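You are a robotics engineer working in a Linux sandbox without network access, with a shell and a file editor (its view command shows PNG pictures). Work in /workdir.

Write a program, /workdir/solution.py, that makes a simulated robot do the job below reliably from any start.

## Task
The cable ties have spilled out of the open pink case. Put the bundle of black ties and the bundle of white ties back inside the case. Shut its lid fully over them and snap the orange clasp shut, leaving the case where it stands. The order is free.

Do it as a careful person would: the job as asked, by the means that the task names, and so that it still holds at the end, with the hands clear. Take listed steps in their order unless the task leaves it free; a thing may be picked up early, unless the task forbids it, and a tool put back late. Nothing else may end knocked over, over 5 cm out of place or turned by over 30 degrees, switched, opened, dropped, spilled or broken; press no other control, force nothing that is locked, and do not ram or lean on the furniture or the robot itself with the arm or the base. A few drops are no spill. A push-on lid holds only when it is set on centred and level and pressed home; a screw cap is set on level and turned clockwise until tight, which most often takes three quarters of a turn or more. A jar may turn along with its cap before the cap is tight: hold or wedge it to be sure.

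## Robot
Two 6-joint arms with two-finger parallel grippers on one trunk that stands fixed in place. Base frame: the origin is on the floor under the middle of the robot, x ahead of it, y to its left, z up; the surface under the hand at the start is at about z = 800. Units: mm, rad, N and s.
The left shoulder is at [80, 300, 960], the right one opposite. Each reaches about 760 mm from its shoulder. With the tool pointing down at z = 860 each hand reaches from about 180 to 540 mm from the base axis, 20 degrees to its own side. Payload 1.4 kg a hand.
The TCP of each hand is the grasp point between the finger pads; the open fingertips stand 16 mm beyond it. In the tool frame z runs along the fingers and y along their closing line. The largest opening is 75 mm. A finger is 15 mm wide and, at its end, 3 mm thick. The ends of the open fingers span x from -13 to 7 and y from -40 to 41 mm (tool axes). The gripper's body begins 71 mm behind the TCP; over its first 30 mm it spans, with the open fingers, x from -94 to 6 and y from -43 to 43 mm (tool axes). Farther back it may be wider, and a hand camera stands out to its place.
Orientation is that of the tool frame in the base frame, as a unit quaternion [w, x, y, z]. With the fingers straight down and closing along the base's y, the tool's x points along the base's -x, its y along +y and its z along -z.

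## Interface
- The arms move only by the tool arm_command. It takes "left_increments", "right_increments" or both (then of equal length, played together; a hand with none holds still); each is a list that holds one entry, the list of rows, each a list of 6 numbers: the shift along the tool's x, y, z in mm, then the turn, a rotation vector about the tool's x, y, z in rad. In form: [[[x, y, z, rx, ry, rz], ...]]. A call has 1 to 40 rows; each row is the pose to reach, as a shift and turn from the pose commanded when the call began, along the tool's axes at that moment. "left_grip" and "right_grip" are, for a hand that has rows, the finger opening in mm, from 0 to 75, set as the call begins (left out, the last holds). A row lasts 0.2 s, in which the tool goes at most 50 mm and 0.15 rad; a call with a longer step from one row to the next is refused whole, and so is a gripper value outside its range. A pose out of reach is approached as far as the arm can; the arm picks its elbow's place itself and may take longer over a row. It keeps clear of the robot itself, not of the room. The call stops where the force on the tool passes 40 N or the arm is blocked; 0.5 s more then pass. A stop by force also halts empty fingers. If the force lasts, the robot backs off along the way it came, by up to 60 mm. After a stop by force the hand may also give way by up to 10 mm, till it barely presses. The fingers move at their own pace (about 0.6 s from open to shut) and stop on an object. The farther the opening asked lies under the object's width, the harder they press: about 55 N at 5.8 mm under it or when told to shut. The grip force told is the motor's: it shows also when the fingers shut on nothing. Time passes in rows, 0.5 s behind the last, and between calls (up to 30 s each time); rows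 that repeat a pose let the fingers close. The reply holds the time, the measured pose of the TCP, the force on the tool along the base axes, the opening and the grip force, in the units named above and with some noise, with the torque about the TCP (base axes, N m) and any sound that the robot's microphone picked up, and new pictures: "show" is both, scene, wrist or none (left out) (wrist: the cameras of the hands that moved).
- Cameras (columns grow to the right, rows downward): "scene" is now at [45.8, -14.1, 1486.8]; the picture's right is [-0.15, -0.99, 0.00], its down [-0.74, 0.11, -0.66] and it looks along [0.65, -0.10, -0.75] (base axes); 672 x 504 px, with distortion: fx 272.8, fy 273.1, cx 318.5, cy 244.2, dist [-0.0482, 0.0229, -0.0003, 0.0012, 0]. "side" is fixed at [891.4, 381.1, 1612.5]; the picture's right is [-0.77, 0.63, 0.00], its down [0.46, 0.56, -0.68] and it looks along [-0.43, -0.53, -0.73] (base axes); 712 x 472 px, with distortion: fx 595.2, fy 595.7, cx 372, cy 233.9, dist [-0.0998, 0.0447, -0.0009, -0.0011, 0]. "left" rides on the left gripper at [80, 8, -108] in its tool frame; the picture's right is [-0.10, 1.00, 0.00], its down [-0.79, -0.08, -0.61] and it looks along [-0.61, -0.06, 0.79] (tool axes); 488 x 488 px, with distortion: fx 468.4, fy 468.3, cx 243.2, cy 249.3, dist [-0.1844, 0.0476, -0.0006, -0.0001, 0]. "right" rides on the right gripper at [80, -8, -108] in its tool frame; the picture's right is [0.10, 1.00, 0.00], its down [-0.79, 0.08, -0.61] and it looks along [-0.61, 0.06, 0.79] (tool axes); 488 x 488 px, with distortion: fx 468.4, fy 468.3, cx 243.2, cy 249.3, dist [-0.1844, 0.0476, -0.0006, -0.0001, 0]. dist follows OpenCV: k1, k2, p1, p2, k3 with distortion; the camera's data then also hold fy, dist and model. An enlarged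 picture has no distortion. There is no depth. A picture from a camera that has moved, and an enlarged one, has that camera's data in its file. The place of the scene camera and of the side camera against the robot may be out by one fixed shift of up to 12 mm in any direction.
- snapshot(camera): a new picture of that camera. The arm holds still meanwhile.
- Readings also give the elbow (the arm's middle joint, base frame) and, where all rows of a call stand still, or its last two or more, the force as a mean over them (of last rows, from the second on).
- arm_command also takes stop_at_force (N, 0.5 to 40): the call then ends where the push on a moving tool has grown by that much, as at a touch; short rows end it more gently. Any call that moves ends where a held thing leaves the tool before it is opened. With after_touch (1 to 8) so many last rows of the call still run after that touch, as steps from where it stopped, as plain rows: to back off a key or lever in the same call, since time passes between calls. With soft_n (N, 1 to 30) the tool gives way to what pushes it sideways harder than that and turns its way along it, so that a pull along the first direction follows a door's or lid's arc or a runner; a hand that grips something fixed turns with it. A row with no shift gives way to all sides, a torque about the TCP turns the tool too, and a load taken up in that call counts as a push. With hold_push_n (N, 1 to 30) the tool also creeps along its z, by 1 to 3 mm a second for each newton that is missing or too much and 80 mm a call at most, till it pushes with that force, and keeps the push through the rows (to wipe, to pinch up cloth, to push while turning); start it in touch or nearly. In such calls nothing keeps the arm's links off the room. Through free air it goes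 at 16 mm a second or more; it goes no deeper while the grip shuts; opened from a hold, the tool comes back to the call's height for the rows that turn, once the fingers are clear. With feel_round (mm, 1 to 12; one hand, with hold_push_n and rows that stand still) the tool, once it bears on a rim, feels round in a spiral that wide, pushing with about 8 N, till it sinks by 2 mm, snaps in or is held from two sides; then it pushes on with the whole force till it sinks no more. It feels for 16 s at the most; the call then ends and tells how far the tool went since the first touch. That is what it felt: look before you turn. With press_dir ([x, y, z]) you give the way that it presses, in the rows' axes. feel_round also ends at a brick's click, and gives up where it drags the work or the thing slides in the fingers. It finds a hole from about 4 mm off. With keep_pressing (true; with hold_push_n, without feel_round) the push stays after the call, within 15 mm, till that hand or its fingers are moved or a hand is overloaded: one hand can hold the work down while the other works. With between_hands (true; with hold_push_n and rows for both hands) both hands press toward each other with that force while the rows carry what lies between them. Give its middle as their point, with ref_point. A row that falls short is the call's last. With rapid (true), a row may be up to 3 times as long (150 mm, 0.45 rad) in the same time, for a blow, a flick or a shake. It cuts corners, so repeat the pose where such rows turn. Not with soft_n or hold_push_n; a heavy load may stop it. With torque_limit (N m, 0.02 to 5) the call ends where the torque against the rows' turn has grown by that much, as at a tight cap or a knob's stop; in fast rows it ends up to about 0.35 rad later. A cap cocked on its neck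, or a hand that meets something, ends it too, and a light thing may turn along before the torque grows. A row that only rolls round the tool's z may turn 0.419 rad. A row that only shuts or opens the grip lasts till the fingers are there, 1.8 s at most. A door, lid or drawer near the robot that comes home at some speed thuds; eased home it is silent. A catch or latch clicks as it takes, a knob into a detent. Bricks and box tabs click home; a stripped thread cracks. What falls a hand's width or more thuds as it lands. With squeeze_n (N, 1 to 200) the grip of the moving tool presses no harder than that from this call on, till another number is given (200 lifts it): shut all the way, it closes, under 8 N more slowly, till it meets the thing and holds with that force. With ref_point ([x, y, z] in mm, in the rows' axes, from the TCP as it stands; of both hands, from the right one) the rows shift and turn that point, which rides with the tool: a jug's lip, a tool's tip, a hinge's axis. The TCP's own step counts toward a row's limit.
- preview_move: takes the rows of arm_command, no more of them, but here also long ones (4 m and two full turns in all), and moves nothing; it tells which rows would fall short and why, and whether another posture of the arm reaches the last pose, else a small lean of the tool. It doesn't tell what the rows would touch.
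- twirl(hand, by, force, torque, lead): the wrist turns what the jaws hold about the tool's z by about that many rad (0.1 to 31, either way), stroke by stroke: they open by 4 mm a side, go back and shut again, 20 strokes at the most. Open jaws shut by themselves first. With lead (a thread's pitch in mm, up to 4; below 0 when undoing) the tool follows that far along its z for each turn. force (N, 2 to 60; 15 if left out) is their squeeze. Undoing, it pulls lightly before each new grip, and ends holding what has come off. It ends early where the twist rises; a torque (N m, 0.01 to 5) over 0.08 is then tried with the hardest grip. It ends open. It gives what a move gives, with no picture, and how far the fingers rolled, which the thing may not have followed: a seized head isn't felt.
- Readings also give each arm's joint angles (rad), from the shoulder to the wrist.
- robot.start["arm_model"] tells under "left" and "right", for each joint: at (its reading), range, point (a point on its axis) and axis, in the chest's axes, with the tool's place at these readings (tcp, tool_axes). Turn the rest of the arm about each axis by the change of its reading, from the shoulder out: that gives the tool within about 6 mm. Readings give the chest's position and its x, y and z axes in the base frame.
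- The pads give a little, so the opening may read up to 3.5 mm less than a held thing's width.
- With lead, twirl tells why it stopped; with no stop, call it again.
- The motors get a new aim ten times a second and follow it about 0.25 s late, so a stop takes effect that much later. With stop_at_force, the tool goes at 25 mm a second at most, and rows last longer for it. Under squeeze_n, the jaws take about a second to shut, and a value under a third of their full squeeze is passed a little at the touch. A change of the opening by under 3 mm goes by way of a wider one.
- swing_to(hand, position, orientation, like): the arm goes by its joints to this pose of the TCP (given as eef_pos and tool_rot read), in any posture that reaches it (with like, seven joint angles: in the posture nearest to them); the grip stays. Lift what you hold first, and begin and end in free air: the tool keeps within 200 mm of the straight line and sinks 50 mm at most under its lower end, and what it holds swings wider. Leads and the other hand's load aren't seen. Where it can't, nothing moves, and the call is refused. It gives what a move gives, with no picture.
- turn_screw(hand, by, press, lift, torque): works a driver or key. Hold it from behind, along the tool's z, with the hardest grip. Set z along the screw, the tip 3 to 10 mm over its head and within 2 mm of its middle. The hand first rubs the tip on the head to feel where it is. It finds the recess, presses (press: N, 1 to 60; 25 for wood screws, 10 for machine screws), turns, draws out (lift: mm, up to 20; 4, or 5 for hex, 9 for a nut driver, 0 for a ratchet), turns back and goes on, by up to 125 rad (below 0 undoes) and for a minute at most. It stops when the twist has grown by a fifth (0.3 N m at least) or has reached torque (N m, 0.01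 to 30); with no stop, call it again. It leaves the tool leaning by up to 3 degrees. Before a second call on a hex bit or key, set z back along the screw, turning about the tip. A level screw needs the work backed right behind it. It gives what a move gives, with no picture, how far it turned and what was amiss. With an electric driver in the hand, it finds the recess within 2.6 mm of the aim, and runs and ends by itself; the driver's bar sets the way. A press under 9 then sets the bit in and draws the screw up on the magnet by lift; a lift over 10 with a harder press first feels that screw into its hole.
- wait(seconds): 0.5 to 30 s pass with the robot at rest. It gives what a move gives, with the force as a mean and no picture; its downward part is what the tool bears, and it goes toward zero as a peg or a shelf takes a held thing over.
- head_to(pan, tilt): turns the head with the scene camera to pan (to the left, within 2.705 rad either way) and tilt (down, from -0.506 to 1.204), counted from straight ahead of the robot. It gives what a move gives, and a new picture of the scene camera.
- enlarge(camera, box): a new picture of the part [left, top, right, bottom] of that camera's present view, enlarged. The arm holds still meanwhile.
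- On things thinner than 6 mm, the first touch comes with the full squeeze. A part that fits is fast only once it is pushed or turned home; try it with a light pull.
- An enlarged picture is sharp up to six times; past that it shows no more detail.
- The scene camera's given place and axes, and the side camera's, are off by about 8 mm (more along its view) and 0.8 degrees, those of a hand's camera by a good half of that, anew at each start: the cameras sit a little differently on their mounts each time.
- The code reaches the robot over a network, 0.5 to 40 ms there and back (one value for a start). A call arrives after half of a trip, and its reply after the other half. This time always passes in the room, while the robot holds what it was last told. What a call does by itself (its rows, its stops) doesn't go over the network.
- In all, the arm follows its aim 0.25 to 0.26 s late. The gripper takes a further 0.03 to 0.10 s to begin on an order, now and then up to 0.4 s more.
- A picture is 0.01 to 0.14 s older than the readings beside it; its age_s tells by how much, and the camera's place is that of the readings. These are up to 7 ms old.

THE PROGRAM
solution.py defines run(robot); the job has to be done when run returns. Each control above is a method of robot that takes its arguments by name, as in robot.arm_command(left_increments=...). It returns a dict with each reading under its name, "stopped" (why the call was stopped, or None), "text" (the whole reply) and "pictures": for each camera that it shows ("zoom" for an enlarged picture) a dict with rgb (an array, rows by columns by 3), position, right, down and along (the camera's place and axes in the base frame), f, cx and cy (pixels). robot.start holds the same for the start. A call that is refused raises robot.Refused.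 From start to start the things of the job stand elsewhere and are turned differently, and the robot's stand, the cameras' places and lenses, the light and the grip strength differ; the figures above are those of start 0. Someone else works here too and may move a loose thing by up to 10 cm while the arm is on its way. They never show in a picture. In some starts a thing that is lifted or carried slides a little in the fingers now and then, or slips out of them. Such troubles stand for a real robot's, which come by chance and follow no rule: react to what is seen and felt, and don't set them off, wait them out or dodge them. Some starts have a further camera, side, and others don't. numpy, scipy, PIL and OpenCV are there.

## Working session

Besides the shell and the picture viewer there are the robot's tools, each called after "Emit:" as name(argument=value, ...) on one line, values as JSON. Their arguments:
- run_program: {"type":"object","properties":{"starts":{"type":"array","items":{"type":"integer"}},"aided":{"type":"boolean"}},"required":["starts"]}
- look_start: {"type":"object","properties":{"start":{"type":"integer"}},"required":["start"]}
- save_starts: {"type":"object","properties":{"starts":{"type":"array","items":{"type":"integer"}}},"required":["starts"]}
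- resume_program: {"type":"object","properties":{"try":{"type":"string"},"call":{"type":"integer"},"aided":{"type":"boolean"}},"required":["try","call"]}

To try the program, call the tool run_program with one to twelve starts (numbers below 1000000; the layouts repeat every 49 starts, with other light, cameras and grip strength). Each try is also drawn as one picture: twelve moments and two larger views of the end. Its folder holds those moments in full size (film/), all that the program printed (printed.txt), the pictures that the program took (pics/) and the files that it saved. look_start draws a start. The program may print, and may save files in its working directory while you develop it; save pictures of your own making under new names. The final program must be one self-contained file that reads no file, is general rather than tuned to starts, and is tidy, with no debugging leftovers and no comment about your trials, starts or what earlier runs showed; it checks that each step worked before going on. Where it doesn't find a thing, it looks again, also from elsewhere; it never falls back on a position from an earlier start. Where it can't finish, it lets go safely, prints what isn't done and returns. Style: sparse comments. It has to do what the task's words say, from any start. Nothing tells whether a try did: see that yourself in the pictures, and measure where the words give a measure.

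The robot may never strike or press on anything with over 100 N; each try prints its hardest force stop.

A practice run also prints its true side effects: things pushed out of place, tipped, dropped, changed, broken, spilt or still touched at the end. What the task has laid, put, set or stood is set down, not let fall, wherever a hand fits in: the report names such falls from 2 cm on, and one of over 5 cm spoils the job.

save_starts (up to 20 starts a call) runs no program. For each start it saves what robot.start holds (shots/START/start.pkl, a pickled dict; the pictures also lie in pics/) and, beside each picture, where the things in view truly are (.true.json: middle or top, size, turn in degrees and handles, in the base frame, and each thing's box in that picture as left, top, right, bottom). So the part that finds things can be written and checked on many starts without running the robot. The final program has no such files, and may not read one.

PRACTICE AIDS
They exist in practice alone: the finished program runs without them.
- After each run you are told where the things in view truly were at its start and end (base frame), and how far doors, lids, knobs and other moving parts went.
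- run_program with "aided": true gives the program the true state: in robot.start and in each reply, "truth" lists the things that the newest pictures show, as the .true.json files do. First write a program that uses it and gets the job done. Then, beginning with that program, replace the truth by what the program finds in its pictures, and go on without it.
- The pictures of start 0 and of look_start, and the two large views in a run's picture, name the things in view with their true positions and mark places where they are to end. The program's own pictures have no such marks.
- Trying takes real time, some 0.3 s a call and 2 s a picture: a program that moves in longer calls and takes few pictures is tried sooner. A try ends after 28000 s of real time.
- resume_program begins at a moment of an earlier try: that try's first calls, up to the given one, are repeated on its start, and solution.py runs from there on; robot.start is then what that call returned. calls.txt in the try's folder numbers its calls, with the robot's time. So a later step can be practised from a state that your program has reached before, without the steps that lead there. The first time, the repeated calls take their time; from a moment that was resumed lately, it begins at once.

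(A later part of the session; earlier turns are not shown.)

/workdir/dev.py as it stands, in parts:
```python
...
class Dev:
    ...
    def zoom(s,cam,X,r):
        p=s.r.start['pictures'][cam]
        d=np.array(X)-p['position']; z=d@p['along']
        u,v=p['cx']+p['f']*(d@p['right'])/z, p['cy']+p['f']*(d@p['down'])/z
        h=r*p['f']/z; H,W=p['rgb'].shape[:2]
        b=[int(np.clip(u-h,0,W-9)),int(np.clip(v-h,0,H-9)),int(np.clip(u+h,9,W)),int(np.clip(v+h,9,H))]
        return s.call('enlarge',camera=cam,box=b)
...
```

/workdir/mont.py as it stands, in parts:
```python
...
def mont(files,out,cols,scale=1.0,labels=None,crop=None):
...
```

```bash
cd /workdir; cat plan.py; cat spy2.py exp10.py build.py off.py
```

```text
import numpy as np
from world import *

TIP = np.array([2.3, 0.0, 16.0])
LENS, GAZE = np.array([80.0, 0.0, -108.0]), unit([-0.61, 0, 0.79])
FINGER_EDGES = np.array([[(x, 2.7 * s, 16), (root, 6.5 * s, -5)] for x, root in ((-3, -21.9), (7.7, 7.7)) for s in (-1, 1)])
BUNDLE_POINTS = block((-66, -33, 0, 33, 66), (-9, 9), (0,))
OPEN, PICK_GAP, DROP_GAP = 75, 52, 36
CLASP_END = (108.1, 0, 47.3)
MIDWAY = np.array([430.0, 0.0, TABLE + 6])


def turn(axis, angle):
    return rot(np.multiply.outer(angle, np.eye(3)[axis]))


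def apply(R, v):
    return (R @ np.asarray(v, float)[..., None])[..., 0]


def flipped(R):
    return np.swapaxes(R, -1, -2)


def along(p, way, distances):
    return p[..., None, :] + np.array(distances)[:, None] * way[..., None, :]


def backward(R):
    return unit(UP - R[..., 2])


def aimed(arm, p, tilt, swing, roll):
    """Tool axes tilted away from the arm's shoulder, swung to the side and rolled."""
    d = p - arm.model.base
    return turn(2, np.arctan2(d[..., 1], d[..., 0])) @ turn(1, -tilt) @ turn(0, swing) @ DOWN_TOOL @ turn(2, roll)


def apart(R, other):
    return np.arccos(np.clip(((R * other).sum((-1, -2)) - 1) / 2, -1, 1))


def plan_look(world, arm, points, hint=None, distance=240, margin=0):
    """A pose from which the hand's camera has the points in open view, turned much like hint."""
    middle = points.mean(0)
    hint = aimed(arm, middle, 0.3, 0, 0) if hint is None else hint
    gap = OPEN if arm.held is None else arm.gap
    hand = hand_balls(arm.side, gap)[:-3] - [*LENS, 0]

    def pose(x):
        R = aimed(arm, middle, *x.T[:3])
        return middle - apply(R, LENS + x[:, 3:4] * unit(GAZE + np.c_[x[:, 4:], 0 * x[:, 0]])), R

    def cost(x):
        p, R = pose(x)
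        sight = points - (p + R @ LENS)[:, None]
        line = points[:, None] - np.linspace(0.06, 0.9, 16)[:, None] * sight[:, :, None]
        body, lid, _ = case_distances(world.case, line)
        blocked = np.minimum(body + 4, lid).min(-1) < 3
        if world.other is not None:
            blocked |= world.from_other(line).min(-1) < 0
        rays = unit(sight @ R)
        blocked |= (np.linalg.norm(np.cross(rays[:, :, None], hand[:, :3]), axis=-1) < hand[:, 3] + 5).any(-1) | (rays @ GAZE < 0.9)
        return (strain(world.shortfall(arm, p[:, None], R[:, None], gap) + 12 + margin) + 40 * blocked.mean(-1)
                + 6 * apart(R, hint) + np.abs(x[:, 3:] - [distance, 0, 0]) @ [0.04, 14, 14] + 6 * np.maximum((R @ GAZE)[:, 2] + 0.75, 0))

    x, c = search([(-0.4, 1.1), (-0.7, 0.7), (-1.9, 1.9), (185, 420), (-0.3, 0.25), (-0.25, 0.25)], cost, 700, 3)
    return [v[0] for v in pose(x[None])], c


def plan_way(world, arm, goal, gap):
    """Joint vectors that lead round everything to goal."""
    share = np.linspace(0, 1, 9)[:, None]
    usual = max(world.crowding(arm, np.array([arm.aim, goal]), gap).max() + 1, -14)

    def cost(via):
        q = np.concatenate([arm.aim + share[1:] * (via[:, None] - arm.aim), goal + share[1:-1] * (via[:, None] - goal)], 1)
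        detour = np.linalg.norm(via - arm.aim, axis=1) + np.linalg.norm(via - goal, axis=1)
        return np.maximum(world.crowding(arm, q, gap) - usual, 0).sum(1) + 8 * detour + 4 * np.abs(via - halfway).sum(1)

    halfway = (arm.aim + goal) / 2
    if world.crowding(arm, np.linspace(arm.aim, goal, 25), gap).max() <= usual:
        return [goal]
    reach = np.array([0.6, 0.9, 0.8, 0.8, 0.4, 0.8])
    spans = np.c_[np.maximum(halfway - reach, arm.model.low + 0.1), np.minimum(halfway + reach, arm.model.high - 0.1)]
    spans[2, 0] = max(spans[2, 0], 0.3)
    return [search(spans, cost, 400, 3)[0], goal]


GRASPS = [(-50, 50), (-0.95, 0.95), (-0.25, 0.25), (-0.45, 0.45), (0, 1)]
LAYS = [(-14, 14), (-32, 32), (0, 20), (-0.3, 0.3), (-0.15, 0.15), (-0.95, 0.95), (0, 1)]


def grasp(bundle, x):
    """Tool pose on a bundle, and the bundle's middle and axes in the tool once it is gripped."""
    offset, tilt, lean, skew, flip = x.T
    A = turn(2, bundle.yaw + skew)
    R = A @ turn(0, lean) @ turn(1, tilt) @ turn(2, np.pi * (flip > 0.5)) @ DOWN_TOOL
    spot = bundle.p + offset[..., None] * bundle.axis
    corner = 5.4 * np.abs(R[..., 2, 0]) + PICK_GAP / 2 * np.abs(R[..., 2, 1])
    p = spot + (corner - 5)[..., None] * UP - R @ TIP
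    return p, R, apply(flipped(R), spot - offset[..., None] * A[..., 0] - p), flipped(R) @ A


def grasp_cost(world, arm, colour, x):
    p, R, middle, axes = grasp(world.bundles[colour], x)
    lack = world.shortfall(arm, along(p, backward(R), [0, 25, 60]), R[:, None], PICK_GAP, skip=colour)
    return strain(lack) + np.abs(x[:, :4]) @ [0.06, 3, 16, 8], middle, axes


def lay(frame, middle, axes, x):
    """Tool pose that holds a bundle just over the floor of the case, or of another such frame."""
    ahead, across, height, yaw, pitch, roll, flip = x.T
    R = turn(2, frame.yaw + yaw + np.pi * (flip > 0.5)) @ turn(1, pitch) @ turn(0, roll) @ flipped(axes)
    rise = 12.5 + height + 12 * np.abs(np.sin(roll)) + 66 * np.abs(pitch)
    return frame.world(np.stack([ahead, across, rise], -1)) - apply(R, middle), R


def lay_cost(world, arm, colour, frame, middle, axes, x):
    p, R = lay(frame, middle, axes, x)
    held = np.broadcast_to((middle[..., None, :] + BUNDLE_POINTS @ flipped(axes))[..., None, :, :], (len(x), 1, 10, 3))
    lack = world.shortfall(arm, along(p, UP, [0, 22, 55]), R[:, None], DROP_GAP, held=held, skip=colour)
    return strain(lack) + np.abs(x[:, :6]) @ [0.15, 0, 0.4, 4, 25, 4] + 0.12 * np.abs(np.abs(x[:, 1]) - 21)


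def plan_carry(world, arm, colour, frame, seed=None):
    def cost(x):
        c, middle, axes = grasp_cost(world, arm, colour, x[:, :5])
        return c + lay_cost(world, arm, colour, frame, middle, axes, x[:, 5:])

    return search(GRASPS + LAYS, cost, 2000 if seed is None else 200, 5 if seed is None else 3, seed)


def drag(arm, bundle, x):
    """Poses that hook the closed fingers over a bundle and draw it along, and the bundle's places on the way."""
    offset, heading, length, tilt, swing, roll = x.T
    spot = bundle.p + offset[..., None] * bundle.axis
    home = (MIDWAY - bundle.p)[:2]
    heading = heading + np.arctan2(home[1], home[0])
    way = turn(2, heading)[..., 0]
    steps = length[..., None] * np.array([0, 0.33, 0.67, 1])
    # The dragged point leads and the rest swings in behind it like a trailer.
    angle = wrap(bundle.yaw + np.pi * (offset < 0) - heading)[..., None]
    angles = 2 * np.arctan(np.tan(angle / 2) * np.exp(-steps * (np.abs(offset) / (offset ** 2 + 50 ** 2))[..., None]))
    A = turn(2, heading[..., None] + angles)
    spots = spot[..., None, :] + steps[..., None] * way[..., None, :]
    middles = spots - np.abs(offset)[..., None, None] * A[..., 0]
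    R = aimed(arm, bundle.p, tilt, swing, roll)
    low = 5.4 * np.abs(R[..., 2, 0]) + 2.7 * np.abs(R[..., 2, 1])
    lead = 8 + 10 * np.clip(-dot(R[..., 2], way) / -R[..., 2, 2], 0, 1.4)
    tips = spots - lead[..., None, None] * way[..., None, :] + (low - 4)[..., None, None] * UP
    start = tips[..., :1, :] - 6 * way[..., None, :]
    tips = np.concatenate([start + 50 * backward(R)[..., None, :], start, tips[..., 1:, :]], -2)
    return tips - (R @ TIP)[..., None, :], R, middles[..., None, :] + BUNDLE_POINTS @ flipped(A), angles


def plan_drag(world, arm, colour):
    def cost(x):
        p, R, points, angles = drag(arm, world.bundles[colour], x)
        lack = world.shortfall(arm, p, R[:, None], 0, skip=colour)
        rub = np.minimum(world.room.distance(points[:, 1:]), np.min(case_distances(world.case, points[:, 1:]), 0)).min((1, 2))
        slip = np.maximum(0.75 - np.abs(np.sin(angles)).min(1), 0)
        left = np.linalg.norm(points[:, -1].mean(1) - MIDWAY, axis=1)
        return strain(lack) + 0.8 * np.maximum(10 - rub, 0) + 25 * slip + 0.1 * left + np.abs(x[:, [0, 3, 4]]) @ [0.03, 4, 3]

    return search([(-55, 55), (-1.2, 1.2), (40, 190), (0, 1.05), (-0.6, 0.6), (-1.9, 1.9)], cost)


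def bearing(frame, R, depth):
    """Sets the fingers against a face that looks along frame's x, depth below its top edge. Gives the TCP's offset
    from that edge, the way off the contact, and how far the fingers lean over the edge and so bear on it instead."""
    A = flipped(frame) @ R
    tips, roots = np.moveaxis(FINGER_EDGES @ flipped(A)[..., None, :, :], -2, 0)
    down = np.concatenate([tips - roots, A[..., None, :, 2]], -2)
    over = np.maximum(np.arctan2(down[..., 0], -down[..., 2]), 0)
    aside = 0.5 * down[..., 1] / np.maximum(np.hypot(down[..., 0], down[..., 2]), np.abs(down[..., 1]))
    offsets = np.asarray(depth)[..., None, None] * np.stack([np.sin(over), aside, -np.cos(over)], -1)[..., :4, :] - tips
    off = turn(1, -over[..., 4])[..., 0]
    first = np.exp(dot(offsets, off[..., None, :]))
    first /= first.sum(-1, keepdims=True)
    return apply(frame, (first[..., None] * offsets).sum(-2)), apply(frame, off), dot(first, over[..., :4])


def lid_sweep(arm, case, x):
    """Poses that come down behind the lid and carry it shut with the closed fingers, and the lid's angles."""
    ahead, depth, tilt, tilt_end, swing, roll = x.T[..., None]
    share = np.r_[1, 1, np.linspace(1, 0, 10)]
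    angles = case.lid * share
    R = aimed(arm, case.p, tilt_end + (tilt - tilt_end) * share, swing, roll)
    axes = case.R @ turn(0, -angles)
    offset, off, _ = bearing(axes[..., [2, 0, 1]] * [1, -1, -1], R, depth)
    p = case.world(Case.HINGE) + axes @ [0, -114.5, 8.6] + ahead[..., None] * case.R[:, 0] + offset
    p[..., :2, :] += 28 * off[..., :2, :]
    p[..., 0, :] += 45 * backward(R[..., 0, :, :])
    return p, R, angles


def plan_lid(world, arm):
    def cost(x):
        p, R, angles = lid_sweep(arm, world.case, x)
        lack = np.maximum(world.shortfall(arm, p[:, :2], R[:, :2], 0),
                          world.shortfall(arm, p[:, 2::3], R[:, 2::3], 0, touch='lid', lid=angles[2::3, None]))
        return strain(lack) + np.abs(x - [0, 24, 0.1, 0.1, 0, 0]) @ [0, 0.2, 5, 4, 4, 1] + 0.15 * np.abs(np.abs(x[:, 0]) - 45)

    return search([(-80, 80), (10, 35), (-0.4, 1.2), (-0.4, 1.1), (-0.8, 0.8), (-1.9, 1.9)], cost)


def hook(arm, case, x):
    """Poses that get the closed fingers behind the clasp's end and carry it shut, its angles, and the fingers' lean."""
    depth, tilt, swing, roll = x.T[..., None]
    angles = case.clasp * np.r_[1, 1, np.linspace(1, 0, 7), 0]
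    frames = case.R @ turn(1, angles)
    R = aimed(arm, case.world(Case.PIVOT), tilt, swing, roll)
    offset, off, over = bearing(frames, R, depth)
    # Fingers that lean far over the clasp meet its lip before its outer edge.
    p = case.on_clasp(CLASP_END, angles) + offset + 9.3 * np.maximum(-dot(off, frames[..., 0]), 0)[..., None] * off
    p -= np.outer([-7, -7, *np.linspace(3, 7, 7), 0], case.R[:, 0])
    p[..., 0, :] += 40 * backward(R[..., 0, :, :])
    p[..., -1, :] += 8 * off[..., -1, :]
    return p, R, angles, over[..., 0]


def plan_hook(world, arm):
    def cost(x):
        p, R, angles, over = hook(arm, world.case, x)
        lack = np.maximum(world.shortfall(arm, p[:, :1], R, 0),
                          world.shortfall(arm, p[:, [1, 3, 5, 8]], R, 0, touch='clasp', clasp=angles[[1, 3, 5, 8], None]) - 3)
        low = TABLE + 1.5 - (p[:, 1, 2] + (R[:, 0, 2] @ FINGER_EDGES[:, 0].T).min(-1))
        return (strain(lack) + 3 * np.maximum(low, 0) + 8 * np.maximum(over - 0.6, 0) + 160 * np.maximum(over - 1.97, 0)
                + 1.2 * np.abs(x[:, 0] - 12) + np.abs(x[:, 1:] - [0.2, 0, 0]) @ [1, 2, 0.3])

    return search([(3, 12), (-0.9, 1.1), (-1.1, 1.1), (-1.9, 1.9)], cost)


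def hold(arm, case, x):
    """Poses over and on the shut lid, for the closed fingers to hold the case down."""
    ahead, across, tilt, swing, roll = x.T
    R = aimed(arm, case.p, tilt, swing, roll)
    rise = TIP[2] * R[..., 2, 2] + TIP[0] * R[..., 2, 0] - (R[..., 2, :] @ FINGER_EDGES[:, 0].T).min(-1)
    return along(case.world(np.stack([ahead, across, 44.6 + rise], -1)) - R @ TIP, UP, [45, 0]), R


def plan_hold(world, arm):
    def cost(x):
        p, R = hold(arm, world.case, x)
        return strain(world.shortfall(arm, p, R[:, None], 0, touch='lid')) + np.abs(x - [-30, 0, 0, 0, 0]) @ [0.02, 0.08, 3, 3, 0.3]

    return search([(-78, 50), (-38, 38), (-0.5, 1.2), (-0.9, 0.9), (-1.9, 1.9)], cost, 1200, 4)


def shove(arm, case, shift, x):
    """Poses that push the shut case by one end, in line with its middle; the shift they give, and the fingers' lean."""
    across, depth, tilt, swing, roll = x.T
    frame = case.R @ turn(2, np.pi * (shift @ case.R[:, 0] > 0))
    R = aimed(arm, case.p, tilt, swing, roll)
    offset, _, over = bearing(frame, R, depth)
    lever = 96.5 * frame[:, 0] + across[..., None] * frame[:, 1]
    gained = unit(lever) * dot(unit(lever), shift)[..., None]
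    p, off = case.p + lever + 44.6 * UP + offset, 10 * frame[:, 0]
    return np.stack([p + off + 40 * backward(R), p + off, p, p + gained, p + gained + off], -2), R, gained, over


def plan_shove(world, arm, shift):
    beyond = World(world.room, world.case.changed([*3 * shift[:2], 0, 0, 0]))

    def cost(x):
        p, R, gained, over = shove(arm, world.case, shift, x)
        lack = np.maximum(world.shortfall(arm, p[:, :3], R[:, None], 0, touch='lid body'),
                          beyond.shortfall(arm, p[:, 3:], R[:, None], 0, touch='lid body'))
        return (strain(lack) + 0.4 * np.linalg.norm(shift - gained, axis=1) + 3 * over + 40 * np.maximum(over - 0.9, 0)
                + np.abs(x[:, 1:] - [20, 0.1, 0, 0]) @ [0.6, 1, 2, 0.3])

    return search([(-42, 42), (8, 20), (-0.5, 1.1), (-0.9, 0.9), (-1.9, 1.9)], cost, 1200, 4)


def plan_clasp(world, arms):
    """The cost of shutting the clasp, the arm that hooks it, and the one that holds the case down, with its plan."""
    options = []
    for worker, holder in (arms, arms[::-1]):
        x, cost = plan_hook(world, worker)
        p, R, _, over = hook(worker, world.case, x)
        options.append((cost + 25 + 60 * max(over - 0.8, 0), worker, None, None))
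        if cost < min(o[0] for o in options):
            y, more = plan_hold(world.beside(worker, p[[0, 1, -2]], R), holder)
            options.append((cost + more, worker, holder, y))
            if more > 12:
                y, more = plan_hold(world, holder)
                cost = plan_hook(world.beside(holder, *hold(holder, world.case, y)), worker)[1]
                options.append((cost + more, worker, holder, y))
    return min(options, key=lambda o: o[0])


def plan_shift(world, arms, distances):
    """The least pull on the case, beside its clasp, that brings the clasp well within reach."""
    home, best = world.case, (np.inf, np.zeros(3))
    for distance in distances:
        toll = 0.3 * distance + 10 * (distance > 0)
        for across in (-36, 36)[:1 + (distance > 0)]:
            shift = distance * home.R @ unit([-96.5, across, 0])
            moved = World(world.room, home.changed([*shift[:2], 0, 0, 0]))
            rim = [world.room.distance(c.world(block((-95, 0, 95), (-55, 55), (8,)))).min() for c in (moved.case, home)]
            if toll + 18 < best[0] and rim[0] > min(rim[1], 12) - 1:
                pull = min(plan_shove(world, arm, shift)[1] for arm in arms) if distance else 0
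                best = min(best, (toll + 0.5 * pull + plan_clasp(moved, arms)[0], shift), key=lambda o: o[0])
    return best[1]
import pickle
np.set_printoptions(suppress=True,linewidth=200,precision=2)
class Spy:
    def __init__(s,robot):
        s.r=robot; s.start=robot.start; s.Refused=robot.Refused; s.T={}; s.n=0; s.log=[('start',{},robot.start)]; s.note(robot.start); s.T0=dict(s.T)
    def note(s,o):
        for t in o.get('truth',[]): s.T[t['name']]=t
    def __getattr__(s,name):
        def f(**kw):
            o=getattr(s.r,name)(**kw); s.n+=1; s.note(o); s.log.append((name,kw,o)); s.o=o
            extra={k:v for k,v in o.items() if ('sound' in k or 'heard' in k or 'reach' in k)}
            if extra or o.get('stopped'): log('   !!',o.get('stopped'),extra)
            return o
        return f
    def state(s):
        if 'pink case' not in s.T0: return ''
        T=s.T; c=T['pink case']; c0=s.T0['pink case']
        return 'case d%s dyaw %s tilt %s lid %s clasp %s'%(np.array(c['centre'])-c0['centre'],c['yaw']-c0['yaw'],c['tilt'],T['pink case lid']['now'],T.get('orange case clasp',{}).get('now'))
    def save(s): pickle.dump(s.log,open('log.pkl','wb'))
SPY=[]
def log(*a): print('#%d'%SPY[0].n,*a,file=LOG,flush=True)
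LOG=open('log.txt','w')
def run(robot):
    S=Spy(robot); SPY.append(S)
    try: main(S)
    finally: S.save()
import sys,re
mods=sys.argv[1:]
head=[];body=[]
for m in mods:
    L=open(m+'.py').read().split('\n'); keep=[]
    for l in L:
        if re.match(r'from \w+ import \*',l): continue
        if re.match(r'(import|from) ',l):
            if l not in head: head.append(l)
            continue
        keep.append(l)
    body.append('\n'.join(keep).strip('\n'))
std=sorted(h for h in head if h.split()[1] in('copy','itertools','math','time','pickle','collections'))
rest=sorted((h for h in head if h not in std),key=lambda h:(h.startswith('from'),h))
doc=open('doc.txt').read() if 'task' in mods else ''
open('solution.py','w').write(doc+'\n'.join(std)+'\n\n'+'\n'.join(rest)+'\n\n'+'\n\n\n'.join(body)+'\n')
import t15,t17,pickle,os,time,sys
from plan import *
from t17 import LT,truth,Fake
from arm import Arm
np.set_printoptions(suppress=True,precision=2,linewidth=200)
def first(s): 
    c=[t['centre'] for f in __import__('glob').glob(f'shots/{s}/pics/*.true.json') for t in __import__('json').load(open(f))['things'] if t['name']=='wound stator']
    c=np.array(c); y=c[:,1].max(); row=c[c[:,1]>y-20]; k=row[:,2].argmin()
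    pen=LT[s].get('green pen')
    y=min((-329,-379,-429),key=lambda v:abs(v-y))
    x=(row[:,0]-(row[:,2]-824)*44/37).min()
    return x,(-329 if s in(15,31) else y)
def world(s):
    st=pickle.load(open(f'shots/{s}/start.pkl','rb')); arms=[Arm(Fake(st),h) for h in('right','left')]
    case,B=truth(s); f=f'v/room{s}.pkl'
    if not os.path.exists(f):
        ref=Room(t17.setup(13)[1]); room=Room(t15.setup(s,LT[s])[1]); x,y=first(s)
        H=ref.height.copy(); H[:,65:]=0
        H=np.roll(H,(round((x-420)/7),round((y+329)/7)),(0,1)); H[:,100:]=0
        k=65+round((y+329)/7); H[:,k:]=room.height[:,k:]; room.height=H
        room.build(7*cv2.distanceTransform((H>12).astype(np.uint8),cv2.DIST_L2,5)); room.field=room.field.astype(np.float32)
        pickle.dump(room,open(f,'wb'))
    w=World(pickle.load(open(f,'rb')),case); w.bundles=B
    return w,arms
ALL=[s for s in LT if s<49 or s==67]
if __name__=='__main__':
    for s in eval(sys.argv[1]):
        w,arms=world(s); out='%2d'%s
        for colour in w.bundles:
            t=time.time()
            res=[(*plan_stow(w,a,colour),a) for a in arms]; x,c,a=min(res,key=lambda r:r[1])
            l,e,m,ax=picking(w,a,colour,x[None,:5]); l2,e2=laying(w,a,colour,m,ax,x[None,5:])
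            out+=' | %s %s cost %4.0f/%4.0f lack %3.0f %3.0f s %3.0f t %5.2f l %5.2f k %5.2f h %2.0f r %5.2f'%(colour[0],a.side[0],res[0][1],res[1][1],l[0],l2[0],*x[:4],x[7],x[10])
        print(out,'%.1fs'%(time.time()-t),flush=True)
```

```bash
cd /workdir; ls runs | tail -8; for d in runs/026*; do echo == $d; cat $d/log.txt | cut -c1-200; done
```

```text
024_start44
025_start33
025_start40
025_start44
026_start1
026_start13
026_start23
026_start42
== runs/026_start1
#4 survey black [370. 194. 806.] 0.89
#4 survey white [498. 302. 806.] 0.59
#4 plan_carry right [-7.72 -0.75 -0.   -0.12  0.21 -9.42 14.26  0.35  0.1   0.    0.22  0.14] 7.4
#6 look case 592 0.99 [-0. -0.  0.] [110.6  70.8]
#8 look case 760 1.0 [-0.5  1.2  0. ] [110.4  70.3]
#8 plan_carry right [-7.72 -0.75  0.   -0.05  0.07 -4.8  11.08  1.14  0.03  0.01  0.25  0.12] 7.0
#10 look for black [0. 9. 0.] 0.59
#18 gripped 24.9 [ 1.1 -0.5  4.5]
#21 look case 644 0.97 [ 2.  -3.4  0. ] [110.4  70.3]
#21 lay [ 0.51 18.62  0.    0.    0.    0.27  0.05] 1.4503123106351177
#24 release 24.8
#28 look case 124 1.0 None [111.   70.3]
#31 survey black [586.  42. 806.] 0.65
#31 survey white [498. 302. 806.] 0.59
#31 plan_carry right [-1.3   0.62 -0.25  0.02  0.57  0.3  23.01  0.59  0.07 -0.09 -0.26  0.63] 11.4
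#33 look for black [129. 114.   0.] 0.24
#36 survey black [586.  42. 806.] 0.66
#36 survey white [498. 302. 806.] 0.59
#36 plan_carry right [-1.3   0.62 -0.25  0.02  0.57  0.3  23.01  0.59  0.07 -0.09 -0.26  0.63] 11.4
#38 look for black [61. 99.  0.] 0.23
#41 survey black [586.  42. 806.] 0.66
#41 survey white [498. 302. 806.] 0.59
#41 plan_carry right [-1.3   0.62 -0.25  0.02  0.57  0.3  23.01  0.59  0.07 -0.09 -0.26  0.63] 11.4
#43 look for black [ -42. -110.    0.] 0.32
#46 survey black [586.  42. 806.] 0.65
#46 survey white [498. 302. 806.] 0.59
#46 plan_carry right [-1.3   0.62 -0.25  0.02  0.57  0.3  23.01  0.59  0.07 -0.09 -0.26  0.63] 11.4
#48 look for black [ -39. -113.    0.] 0.26
#51 survey black [586.  42. 806.] 0.65
#51 survey white [498. 302. 806.] 0.59
#51 plan_carry right [-1.3   0.62 -0.25  0.02  0.57  0.3  23.01  0.59  0.07 -0.09 -0.26  0.63] 11.4
#53 look for black [ -41. -111.    0.] 0.27
#56 survey black [586.  42. 806.] 0.66
#56 survey white [498. 302. 806.] 0.59
#56 plan_carry right [-1.3   0.62 -0.25  0.02  0.57  0.3  23.01  0.59  0.07 -0.09 -0.26  0.63] 11.4
#58 look for black [126. 114.   0.] 0.26
#61 survey black [584.  43. 806.] 0.66
#61 survey white [498. 302. 806.] 0.59
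#61 plan_carry right [  0.62   0.63  -0.19   0.09   0.59 -11.69  20.91   2.1   -0.02  -0.03  -0.25   0.63] 11.4
#63 look for black [-101.   96.    0.] 0.2
== runs/026_start13
#4 survey black [409.  91. 806.] 0.86
#4 survey white [710.  83. 806.] 0.81
#4 plan_carry right [26.62 -0.55 -0.01 -0.    0.29  8.18 13.81  0.   -0.11  0.    0.05  0.02] 6.2
#6 look case 560 1.0 [-0. -0.  0.] [108.7  68.7]
#8 look case 724 1.0 [-0.4  0.4  0. ] [110.1  69.3]
#8 plan_carry right [-5.48 -0.25 -0.   -0.05  0.5   1.74 11.1   2.38 -0.11 -0.01 -0.06  0.05] 4.9
#10 look for black [-8.  3.  0.] 0.88
#15 gripped 25.1 [0.6 0.1 0. ]
#18 look case 664 0.97 [ 1.6 -2.   0. ] [109.8  69.3]
#18 lay [ 0.31 15.66  0.   -0.06  0.    0.01  0.27] 1.0275973054654992
#25 release 24.6
#29 look case 892 1.0 None [109.8  54.5]
#32 survey black [ 239. -250.  806.] 0.62
#32 survey white [710.  83. 806.] 0.81
#32 plan_carry right [ 9.87 -0.33  0.04 -0.14  0.26 -0.44 12.71  0.26  0.01 -0.   -0.11  0.1 ] 5.0
#34 look for black [71. 28.  0.] 0.26
#37 survey black [ 239. -250.  806.] 0.62
#37 survey white [710.  83. 806.] 0.81
#37 plan_carry right [ 9.87 -0.33  0.04 -0.14  0.26 -0.44 12.71  0.26  0.01 -0.   -0.11  0.1 ] 5.0
#39 look for black [98.  8.  0.] 0.28
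#42 survey black [ 239. -250.  806.] 0.62
#42 survey white [710.  83. 806.] 0.81
#42 plan_carry right [ 9.87 -0.33  0.04 -0.14  0.26 -0.44 12.71  0.26  0.01 -0.   -0.11  0.1 ] 5.0
#44 look for black [-91. 129.   0.] 0.31
#47 survey black [ 239. -250.  806.] 0.61
#47 survey white [710.  83. 806.] 0.81
#47 plan_carry right [ 9.87 -0.33  0.04 -0.14  0.26 -0.44 12.71  0.26  0.01 -0.   -0.11  0.1 ] 5.0
#49 look for black [-109.  -64.    0.] 0.3
#52 survey black [ 239. -250.  806.] 0.62
#52 survey white [710.  83. 806.] 0.81
#52 plan_carry right [ 9.87 -0.33  0.04 -0.14  0.26 -0.44 12.71  0.26  0.01 -0.   -0.11  0.1 ] 5.0
#54 look for black [-116.  -66.    0.] 0.32
#57 survey black [ 239. -250.  806.] 0.62
#57 survey white [710.  83. 806.] 0.81
#57 plan_carry right [ 9.87 -0.33  0.04 -0.14  0.26 -0.44 12.71  0.26  0.01 -0.   -0.11  0.1 ] 5.0
#59 look for black [-91. 129.   0.] 0.3
#62 survey black [ 239. -250.  806.] 0.62
#62 survey white [710.  83. 806.] 0.81
#62 plan_carry right [ 9.87 -0.33  0.04 -0.14  0.26 -0.44 12.71  0.26  0.01 -0.   -0.11  0.1 ] 5.0
#64 look for black [-109.  -65.    0.] 0.3
== runs/026_start23
#4 survey black [ 319. -129.  806.] 0.91
#4 survey white [468. -86. 806.] 0.84
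#4 plan_carry right [  2.38  -0.56  -0.01  -0.     0.24   0.2  -21.66   0.31   0.12   0.    -0.23   0.22] 4.2
#6 look case 748 1.0 [ 0.1 -0.   0. ] [109.9  70.6]
#8 look case 1040 0.99 [ 0.4 -0.9  0. ] [109.7  69.7]
#8 plan_carry right [-15.86  -0.52   0.     0.01   0.38   2.66  19.02   0.     0.01   0.     0.22   0.41] 4.1
#10 look for black [ 0. -1.  0.] 0.87
#18 gripped 25.0 [0.4 0.8 0.8]
#21 look case 824 1.0 [-0.9 -1.   0. ] [110.2  69.7]
#21 lay [ 0.05 20.68  0.    0.04 -0.    0.16  0.32] 0.8357586959213661
#25 release 25.0
#29 look case 572 1.0 [1.3 0.6 0. ] [110.7  70. ]
#29 in case black [ 8.6 20.8  9. ] 0.41 True
#29 plan_carry right [ -8.6   -0.57   0.    -0.16   0.33  -3.34 -21.27   0.58   0.08  -0.    -0.32   0.38] 6.0
#31 look for white [-3.  0.  0.] 0.9
#39 gripped 24.7 [-2.5 -0.  -0.1]
#42 look case 516 1.0 [-0.4 -2.2  0. ] [110.3  70. ]
#42 lay [ -0.04 -20.67   0.     0.    -0.01  -0.22   0.31] 1.1230520894415188
#49 release 24.7
#53 look case 536 1.0 [-0.6  5.5  0. ] [110.3  69.7]
#53 in case white [  7.1 -24.1   9. ] 0.87 True
#56 survey black [766.  -3. 806.] 0.42
#56 survey white [621. 146. 806.] 0.59
#56 plan_carry left [ 43.15   0.6    0.11   0.2    0.28   0.18 -24.32  14.58   0.17  -0.06   0.73   0.82] 25.4
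#58 look case 404 0.99 [ 0.3 -0.1  0. ] [110.   69.9]
#60 look case 352 1.0 [0.2 0.2 0. ] [109.8  69.9]
#60 plan_carry left [ 50.     0.73   0.12   0.3    0.31  -9.7  -20.98  12.97   0.25  -0.02   0.91   0.63] 52.4
#60 plan_drag left [ -0.01   0.02 190.     0.5   -0.    -1.37] 23.6
#62 look for white [-2. -2.  0.] 0.6
#72 survey black [766.  -3. 806.] 0.41
#72 survey white [ 629. -223.  806.] 0.84
#72 plan_carry right [-14.95   0.71   0.2   -0.14   0.8   -1.78 -20.63   6.21   0.07   0.01  -0.04   0.71] 15.8
#74 look for white [ 31. -91.   0.] 0.25
#77 survey black [766.  -3. 806.] 0.41
#77 survey white [ 629. -223.  806.] 0.84
#77 plan_carry right [-14.95   0.71   0.2   -0.14   0.8   -1.78 -20.63   6.21   0.07   0.01  -0.04   0.71] 15.8
#79 look for white [ 31. -92.   0.] 0.25
#82 survey black [766.  -3. 806.] 0.41
#82 survey white [ 629. -223.  806.] 0.84
#82 plan_carry right [-14.95   0.71   0.2   -0.14   0.8   -1.78 -20.63   6.21   0.07   0.01  -0.04   0.71] 15.8
#84 look for white [ 22. -91.   0.] 0.25
#87 survey black [766.  -3. 806.] 0.41
#87 survey white [ 629. -223.  806.] 0.84
#87 plan_carry right [-14.95   0.71   0.2   -0.14   0.8   -1.78 -20.63   6.21   0.07   0.01  -0.04   0.71] 15.8
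#89 look for white [ 23. -91.   0.] 0.25
#92 survey black [766.  -3. 806.] 0.42
#92 survey white [ 629. -223.  806.] 0.84
#92 plan_carry right [-14.95   0.71   0.2   -0.14   0.8   -1.78 -20.63   6.21   0.07   0.01  -0.04   0.71] 15.8
#94 look for white [ 31. -94.   0.] 0.26
#97 survey black [766.  -3. 806.] 0.41
#97 survey white [ 629. -223.  806.] 0.84
#97 plan_carry right [ -7.64   0.76   0.18  -0.17   0.79  -1.16 -20.71   8.94   0.08  -0.01   0.14   0.87] 16.4
#99 look for white [ 29. -94.   0.] 0.26
#102 survey black [766.  -3. 806.] 0.41
#102 survey white [ 629. -223.  806.] 0.84
#102 plan_carry right [-14.95   0.71   0.2   -0.14   0.8   -1.78 -20.63   6.21   0.07   0.01  -0.04   0.71] 15.8
#104 look for white [ 25. -94.   0.] 0.26
== runs/026_start42
#4 survey black [375.  64. 806.] 0.89
#4 survey white [727.  63. 806.] 0.9
#4 plan_carry right [ 3.92 -0.44 -0.04  0.14  0.46 -1.99 24.7   0.    0.02 -0.09 -0.62  0.89] 8.9
#6 look case 676 0.99 [ 0.1 -0.1  0. ] [109.9  70.1]
#8 look case 628 0.99 [0.5 0.1 0. ] [110.2  70.1]
#8 plan_carry right [ 1.74 -0.36 -0.06  0.    0.35 -0.18 23.7   0.96  0.05 -0.13 -0.64  0.92] 9.0
#10 look for black [1. 4. 0.] 0.92
#15 gripped 24.9 [0.3 0.1 1.2]
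#18 look case 444 0.79 [ 4.  -6.6  0. ] [109.6  87.6]
#18 lay [-0.19 22.4   0.    0.08 -0.   -0.71  0.86] 4.435288169023835
#22 release 24.9
#26 look case 908 0.97 [-6.7  0.9  0. ] [109.   71.8]
#26 in case black [ 1.9 29.1  9. ] 0.76 True
#26 plan_carry right [ 13.47  -0.86  -0.25  -0.41   1.     2.28 -28.68   8.85  -0.24   0.1   -0.59   0.62] 614.3
#26 plan_drag left [  2.71   0.03 190.     0.92   0.02  -1.63] 15.2
#29 look case 104 1.0 None [109.   67.3]
#32 survey black [ 295. -269.  806.] 0.56
#32 survey white [727.  63. 806.] 0.9
#34 look case 580 1.0 [-0.  0.  0.] [110.2  70. ]
#36 look case 468 1.0 [-0.6 -0.1  0. ] [111.2  69.7]
#36 plan_drag left [ -1.34  -0.02 190.     0.87   0.01  -1.85] 14.9
#38 look for white [-1.  3.  0.] 0.87
#48 survey black [ 728. -141.  806.] 0.63
#48 survey white [545.  28. 806.] 0.88
#48 plan_carry right [-0.05 -0.6  -0.11  0.02  0.3  -6.85 14.22  0.46 -0.16  0.01 -0.47  0.74] 10.1
#50 look for white [0. 5. 0.] 0.81
#56 gripped 24.9 [-0.8  0.2 -0.6]
#59 look case 532 1.0 [ 0.5 -5.5  0. ] [111.6  68.7]
#59 lay [-1.1  18.77  0.   -0.19 -0.   -0.51  0.76] 5.681158458783297
#64 release 25.0
#68 look case 692 0.99 [-5.9 -2.5  0. ] [110.   71.7]
#68 in case white [-14.9  -2.2   9. ] 0.91 True
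#71 survey black [ 295. -269.  806.] 0.56
#71 survey white [501. 246. 806.] 0.59
#71 plan_carry right [-20.28   0.04  -0.01  -0.02   0.06   1.36  25.65   0.33   0.11  -0.01   0.73   0.34] 6.6
#73 look for black [-75. -51.   0.] 0.34
#76 survey black [ 295. -269.  806.] 0.56
#76 survey white [ 700. -129.  806.] 0.8
#76 plan_carry right [-30.9   -0.02   0.01   0.02   0.75   1.    20.98   4.04   0.04  -0.01  -0.6    0.78] 8.0
#78 look for black [  4. -26.   0.] 0.64
#78 plan_carry right [-30.9   -0.02   0.01   0.02   0.75   1.    20.98   4.04   0.04  -0.01  -0.6    0.78] 8.0
#80 look for black [  8. -55.   0.] 0.3
#83 survey black [ 295. -268.  806.] 0.56
#83 survey white [ 699. -130.  806.] 0.8
#83 plan_carry right [ 0.1  -0.13  0.02 -0.    1.    2.44 21.29  8.09 -0.03 -0.   -0.63  0.93] 8.4
#85 look for black [  9. -28.   0.] 0.5
#85 plan_carry right [ 0.1  -0.13  0.02 -0.    1.    2.44 21.29  8.09 -0.03 -0.   -0.63  0.93] 8.4
#87 look for black [  3. -24.   0.] 0.38
#90 survey black [ 295. -268.  806.] 0.56
#90 survey white [ 700. -129.  806.] 0.8
#90 plan_carry right [ 0.26 -0.05 -0.01 -0.01  1.    1.76 21.39 10.79 -0.03  0.01 -0.68  1.  ] 8.5
#92 look for black [106. -39.   0.] 0.31
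#95 survey black [ 295. -268.  806.] 0.56
#95 survey white [ 699. -130.  806.] 0.8
#95 plan_carry right [ 0.15  0.02  0.   -0.01  0.03 -0.02 20.89  0.3  -0.02 -0.11  0.72  0.07] 8.1
#97 look for black [-72. -57.   0.] 0.34
#100 survey black [ 295. -268.  806.] 0.56
#100 survey white [ 699. -130.  806.] 0.8
#100 plan_carry right [-30.9   -0.02   0.01   0.02   0.75   1.    20.98   4.04   0.04  -0.01  -0.6    0.78] 8.0
#102 look for black [-100.  -57.    0.] 0.29
```

```bash
cd /workdir; ls runs/026_start23 runs/026_start23/pics | head -60; cat mont.py; cat t32.py; cat t17.py
```

```text
runs/026_start23:
calls.txt
film
film.png
log.pkl
log.txt
pics
printed.txt
solution.py

runs/026_start23/pics:
000_left.json
000_left.png
000_right.json
000_right.png
000_scene.json
000_scene.png
000_side.json
000_side.png
003_scene.json
003_scene.png
004_zoom.json
004_zoom.png
007_right.json
007_right.png
009_right.json
009_right.png
012_right.json
012_right.png
025_right.json
025_right.png
035_right.json
035_right.png
038_right.json
038_right.png
052_right.json
052_right.png
065_right.json
065_right.png
068_scene.json
068_scene.png
069_zoom.json
069_zoom.png
072_left.json
072_left.png
074_left.json
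074_left.png
077_left.json
077_left.png
087_scene.json
087_scene.png
088_zoom.json
088_zoom.png
091_right.json
091_right.png
093_scene.json
093_scene.png
094_zoom.json
094_zoom.png
097_right.json
import sys,cv2,numpy as np
def mont(files,out,cols,scale=1.0,labels=None,crop=None):
    ims=[]
    for i,f in enumerate(files):
        im=cv2.imread(f) if isinstance(f,str) else f
        if crop: im=im[crop[1]:crop[3],crop[0]:crop[2]]
        im=cv2.resize(im,None,fx=scale,fy=scale,interpolation=cv2.INTER_AREA if scale<1 else cv2.INTER_CUBIC)
        if labels: cv2.putText(im,str(labels[i]),(4,18),cv2.FONT_HERSHEY_SIMPLEX,0.6,(0,255,255),2)
        ims.append(im)
    h=max(i.shape[0] for i in ims); w=max(i.shape[1] for i in ims)
    rows=-(-len(ims)//cols)
    M=np.zeros((rows*h,cols*w,3),np.uint8)
    for k,im in enumerate(ims):
        r,c=divmod(k,cols); M[r*h:r*h+im.shape[0],c*w:c*w+im.shape[1]]=im
    cv2.imwrite(out,M)
import pickle,sys
from task import *
from mont import mont
np.set_printoptions(suppress=True,precision=1,linewidth=200)
def truth_fit(L,i):
    o=L[i][2]; pic=list(o['pictures'].values())[0]; v=View(pic)
    T={}
    for l in L[:i+1]:
        for t in l[2].get('truth',[]): T[t['name']]=t
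    c=T['pink case']; case=Case(c['centre'],np.radians(c['yaw']),np.radians(T['pink case lid']['now']),np.radians(T['orange case clasp']['now']))
    return v,case
def draw(f,k=5,r=45):
    v=f.view; m=v.pixels(f.case.on_clasp((104,0,42))).astype(int); x0,y0=np.maximum(m-r,0)
    im=cv2.resize(v.rgb[y0:y0+2*r,x0:x0+2*r].astype(np.uint8)[...,::-1],None,fx=k,fy=k,interpolation=cv2.INTER_CUBIC)
    for S,col in((f.case.orange(),(0,255,0)),(f.case.pink()[3:],(255,255,0))):
        for s in S: cv2.polylines(im,[cv2.convexHull(((v.pixels(s)+.5-[x0,y0])*k).astype(np.int32))],True,col,1)
    return im
if __name__=='__main__':
    ims=[];lab=[]
    for run,I in eval(sys.argv[1]):
        L=pickle.load(open(f'runs/{run}/log.pkl','rb'))
        for i in I:
            v,case=truth_fit(L,i); f=Fit(v,case,(0.1,25),(0,0,0,0),(20,6,2,1.2)); g=Fit(f.view,case,(0.06,15),(0,0,.1,.3))
            ims.append(draw(f)); lab.append('%d %.0f>%.1f l%.1f'%(i,np.degrees(case.clasp),np.degrees(g.case.clasp),np.degrees(g.case.lid)))
    mont(ims,'v/a.png',4,1,lab)
import pickle,sys,time
from lay import *
from world import *
from arm import Arm
from mont import mont
class Fake:
    def __init__(s,start): s.start=start
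LT=layouts()
def truth(s):
    T=LT[s]
    case=Case(T['pink case']['centre'],np.radians(T['pink case']['yaw']))
    B={c:Bundle(T[c+' cable tie bundle']['centre'],np.radians(T[c+' cable tie bundle']['yaw'])) for c in('black','white') if c+' cable tie bundle' in T}
    return case,B
def setup(s):
    L=pickle.load(open(f'runs/015_start{s}/log.pkl','rb')); rb=Fake(L[0][2])
    arms=[Arm(rb,h) for h in('right','left')]
    o=L[-2][2]; v=View(o['pictures']['scene']); case,B=truth(s)
    for a in arms: a.take(o)
    f=Fit(v,case,(0.012,9),(0,0,0,0),(15,5,2)); v=f.view
    v.hide(case.pink()+case.orange(),7)
    v.hide([b.p+block((-75,75),(-16,16),(-6,6))@rot([0,0,b.yaw]).T for b in B.values()],5)
    return arms,v,case,B
if __name__=='__main__':
    ims=[]
    for s in eval(sys.argv[1]):
        arms,v,case,B=setup(s); t=time.time(); room=Room(v); print(s,time.time()-t)
        g=Room.CORNER+7*np.moveaxis(np.indices((120,200,1)),0,-1)[:,:,0]
        top=sample(v.rgb,v.pixels(g)).astype(np.uint8)[::-1,::-1,::-1]
        h=cv2.applyColorMap(np.clip(room.height,0,255).astype(np.uint8),cv2.COLORMAP_JET)[::-1,::-1]
        ims.append(np.concatenate([top,h],0).copy())
    mont(ims,'v/a.png',4,2,eval(sys.argv[1]))
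```

```bash
cd /workdir; python3 -c "
from mont import mont
import glob
f=[sorted(glob.glob('runs/026_start23/pics/*zoom.png'))[2], sorted(glob.glob('runs/026_start42/pics/*zoom.png'))[4], sorted(glob.glob('runs/026_start1/pics/*zoom.png'))[0], sorted(glob.glob('runs/026_start13/pics/*zoom.png'))[1]]
mont(f,'v/a.png',2,1.0,['23','42','1','13'])
import cv2; print(cv2.imread(f[0]).shape)
"
```

```text
(506, 672, 3)
```

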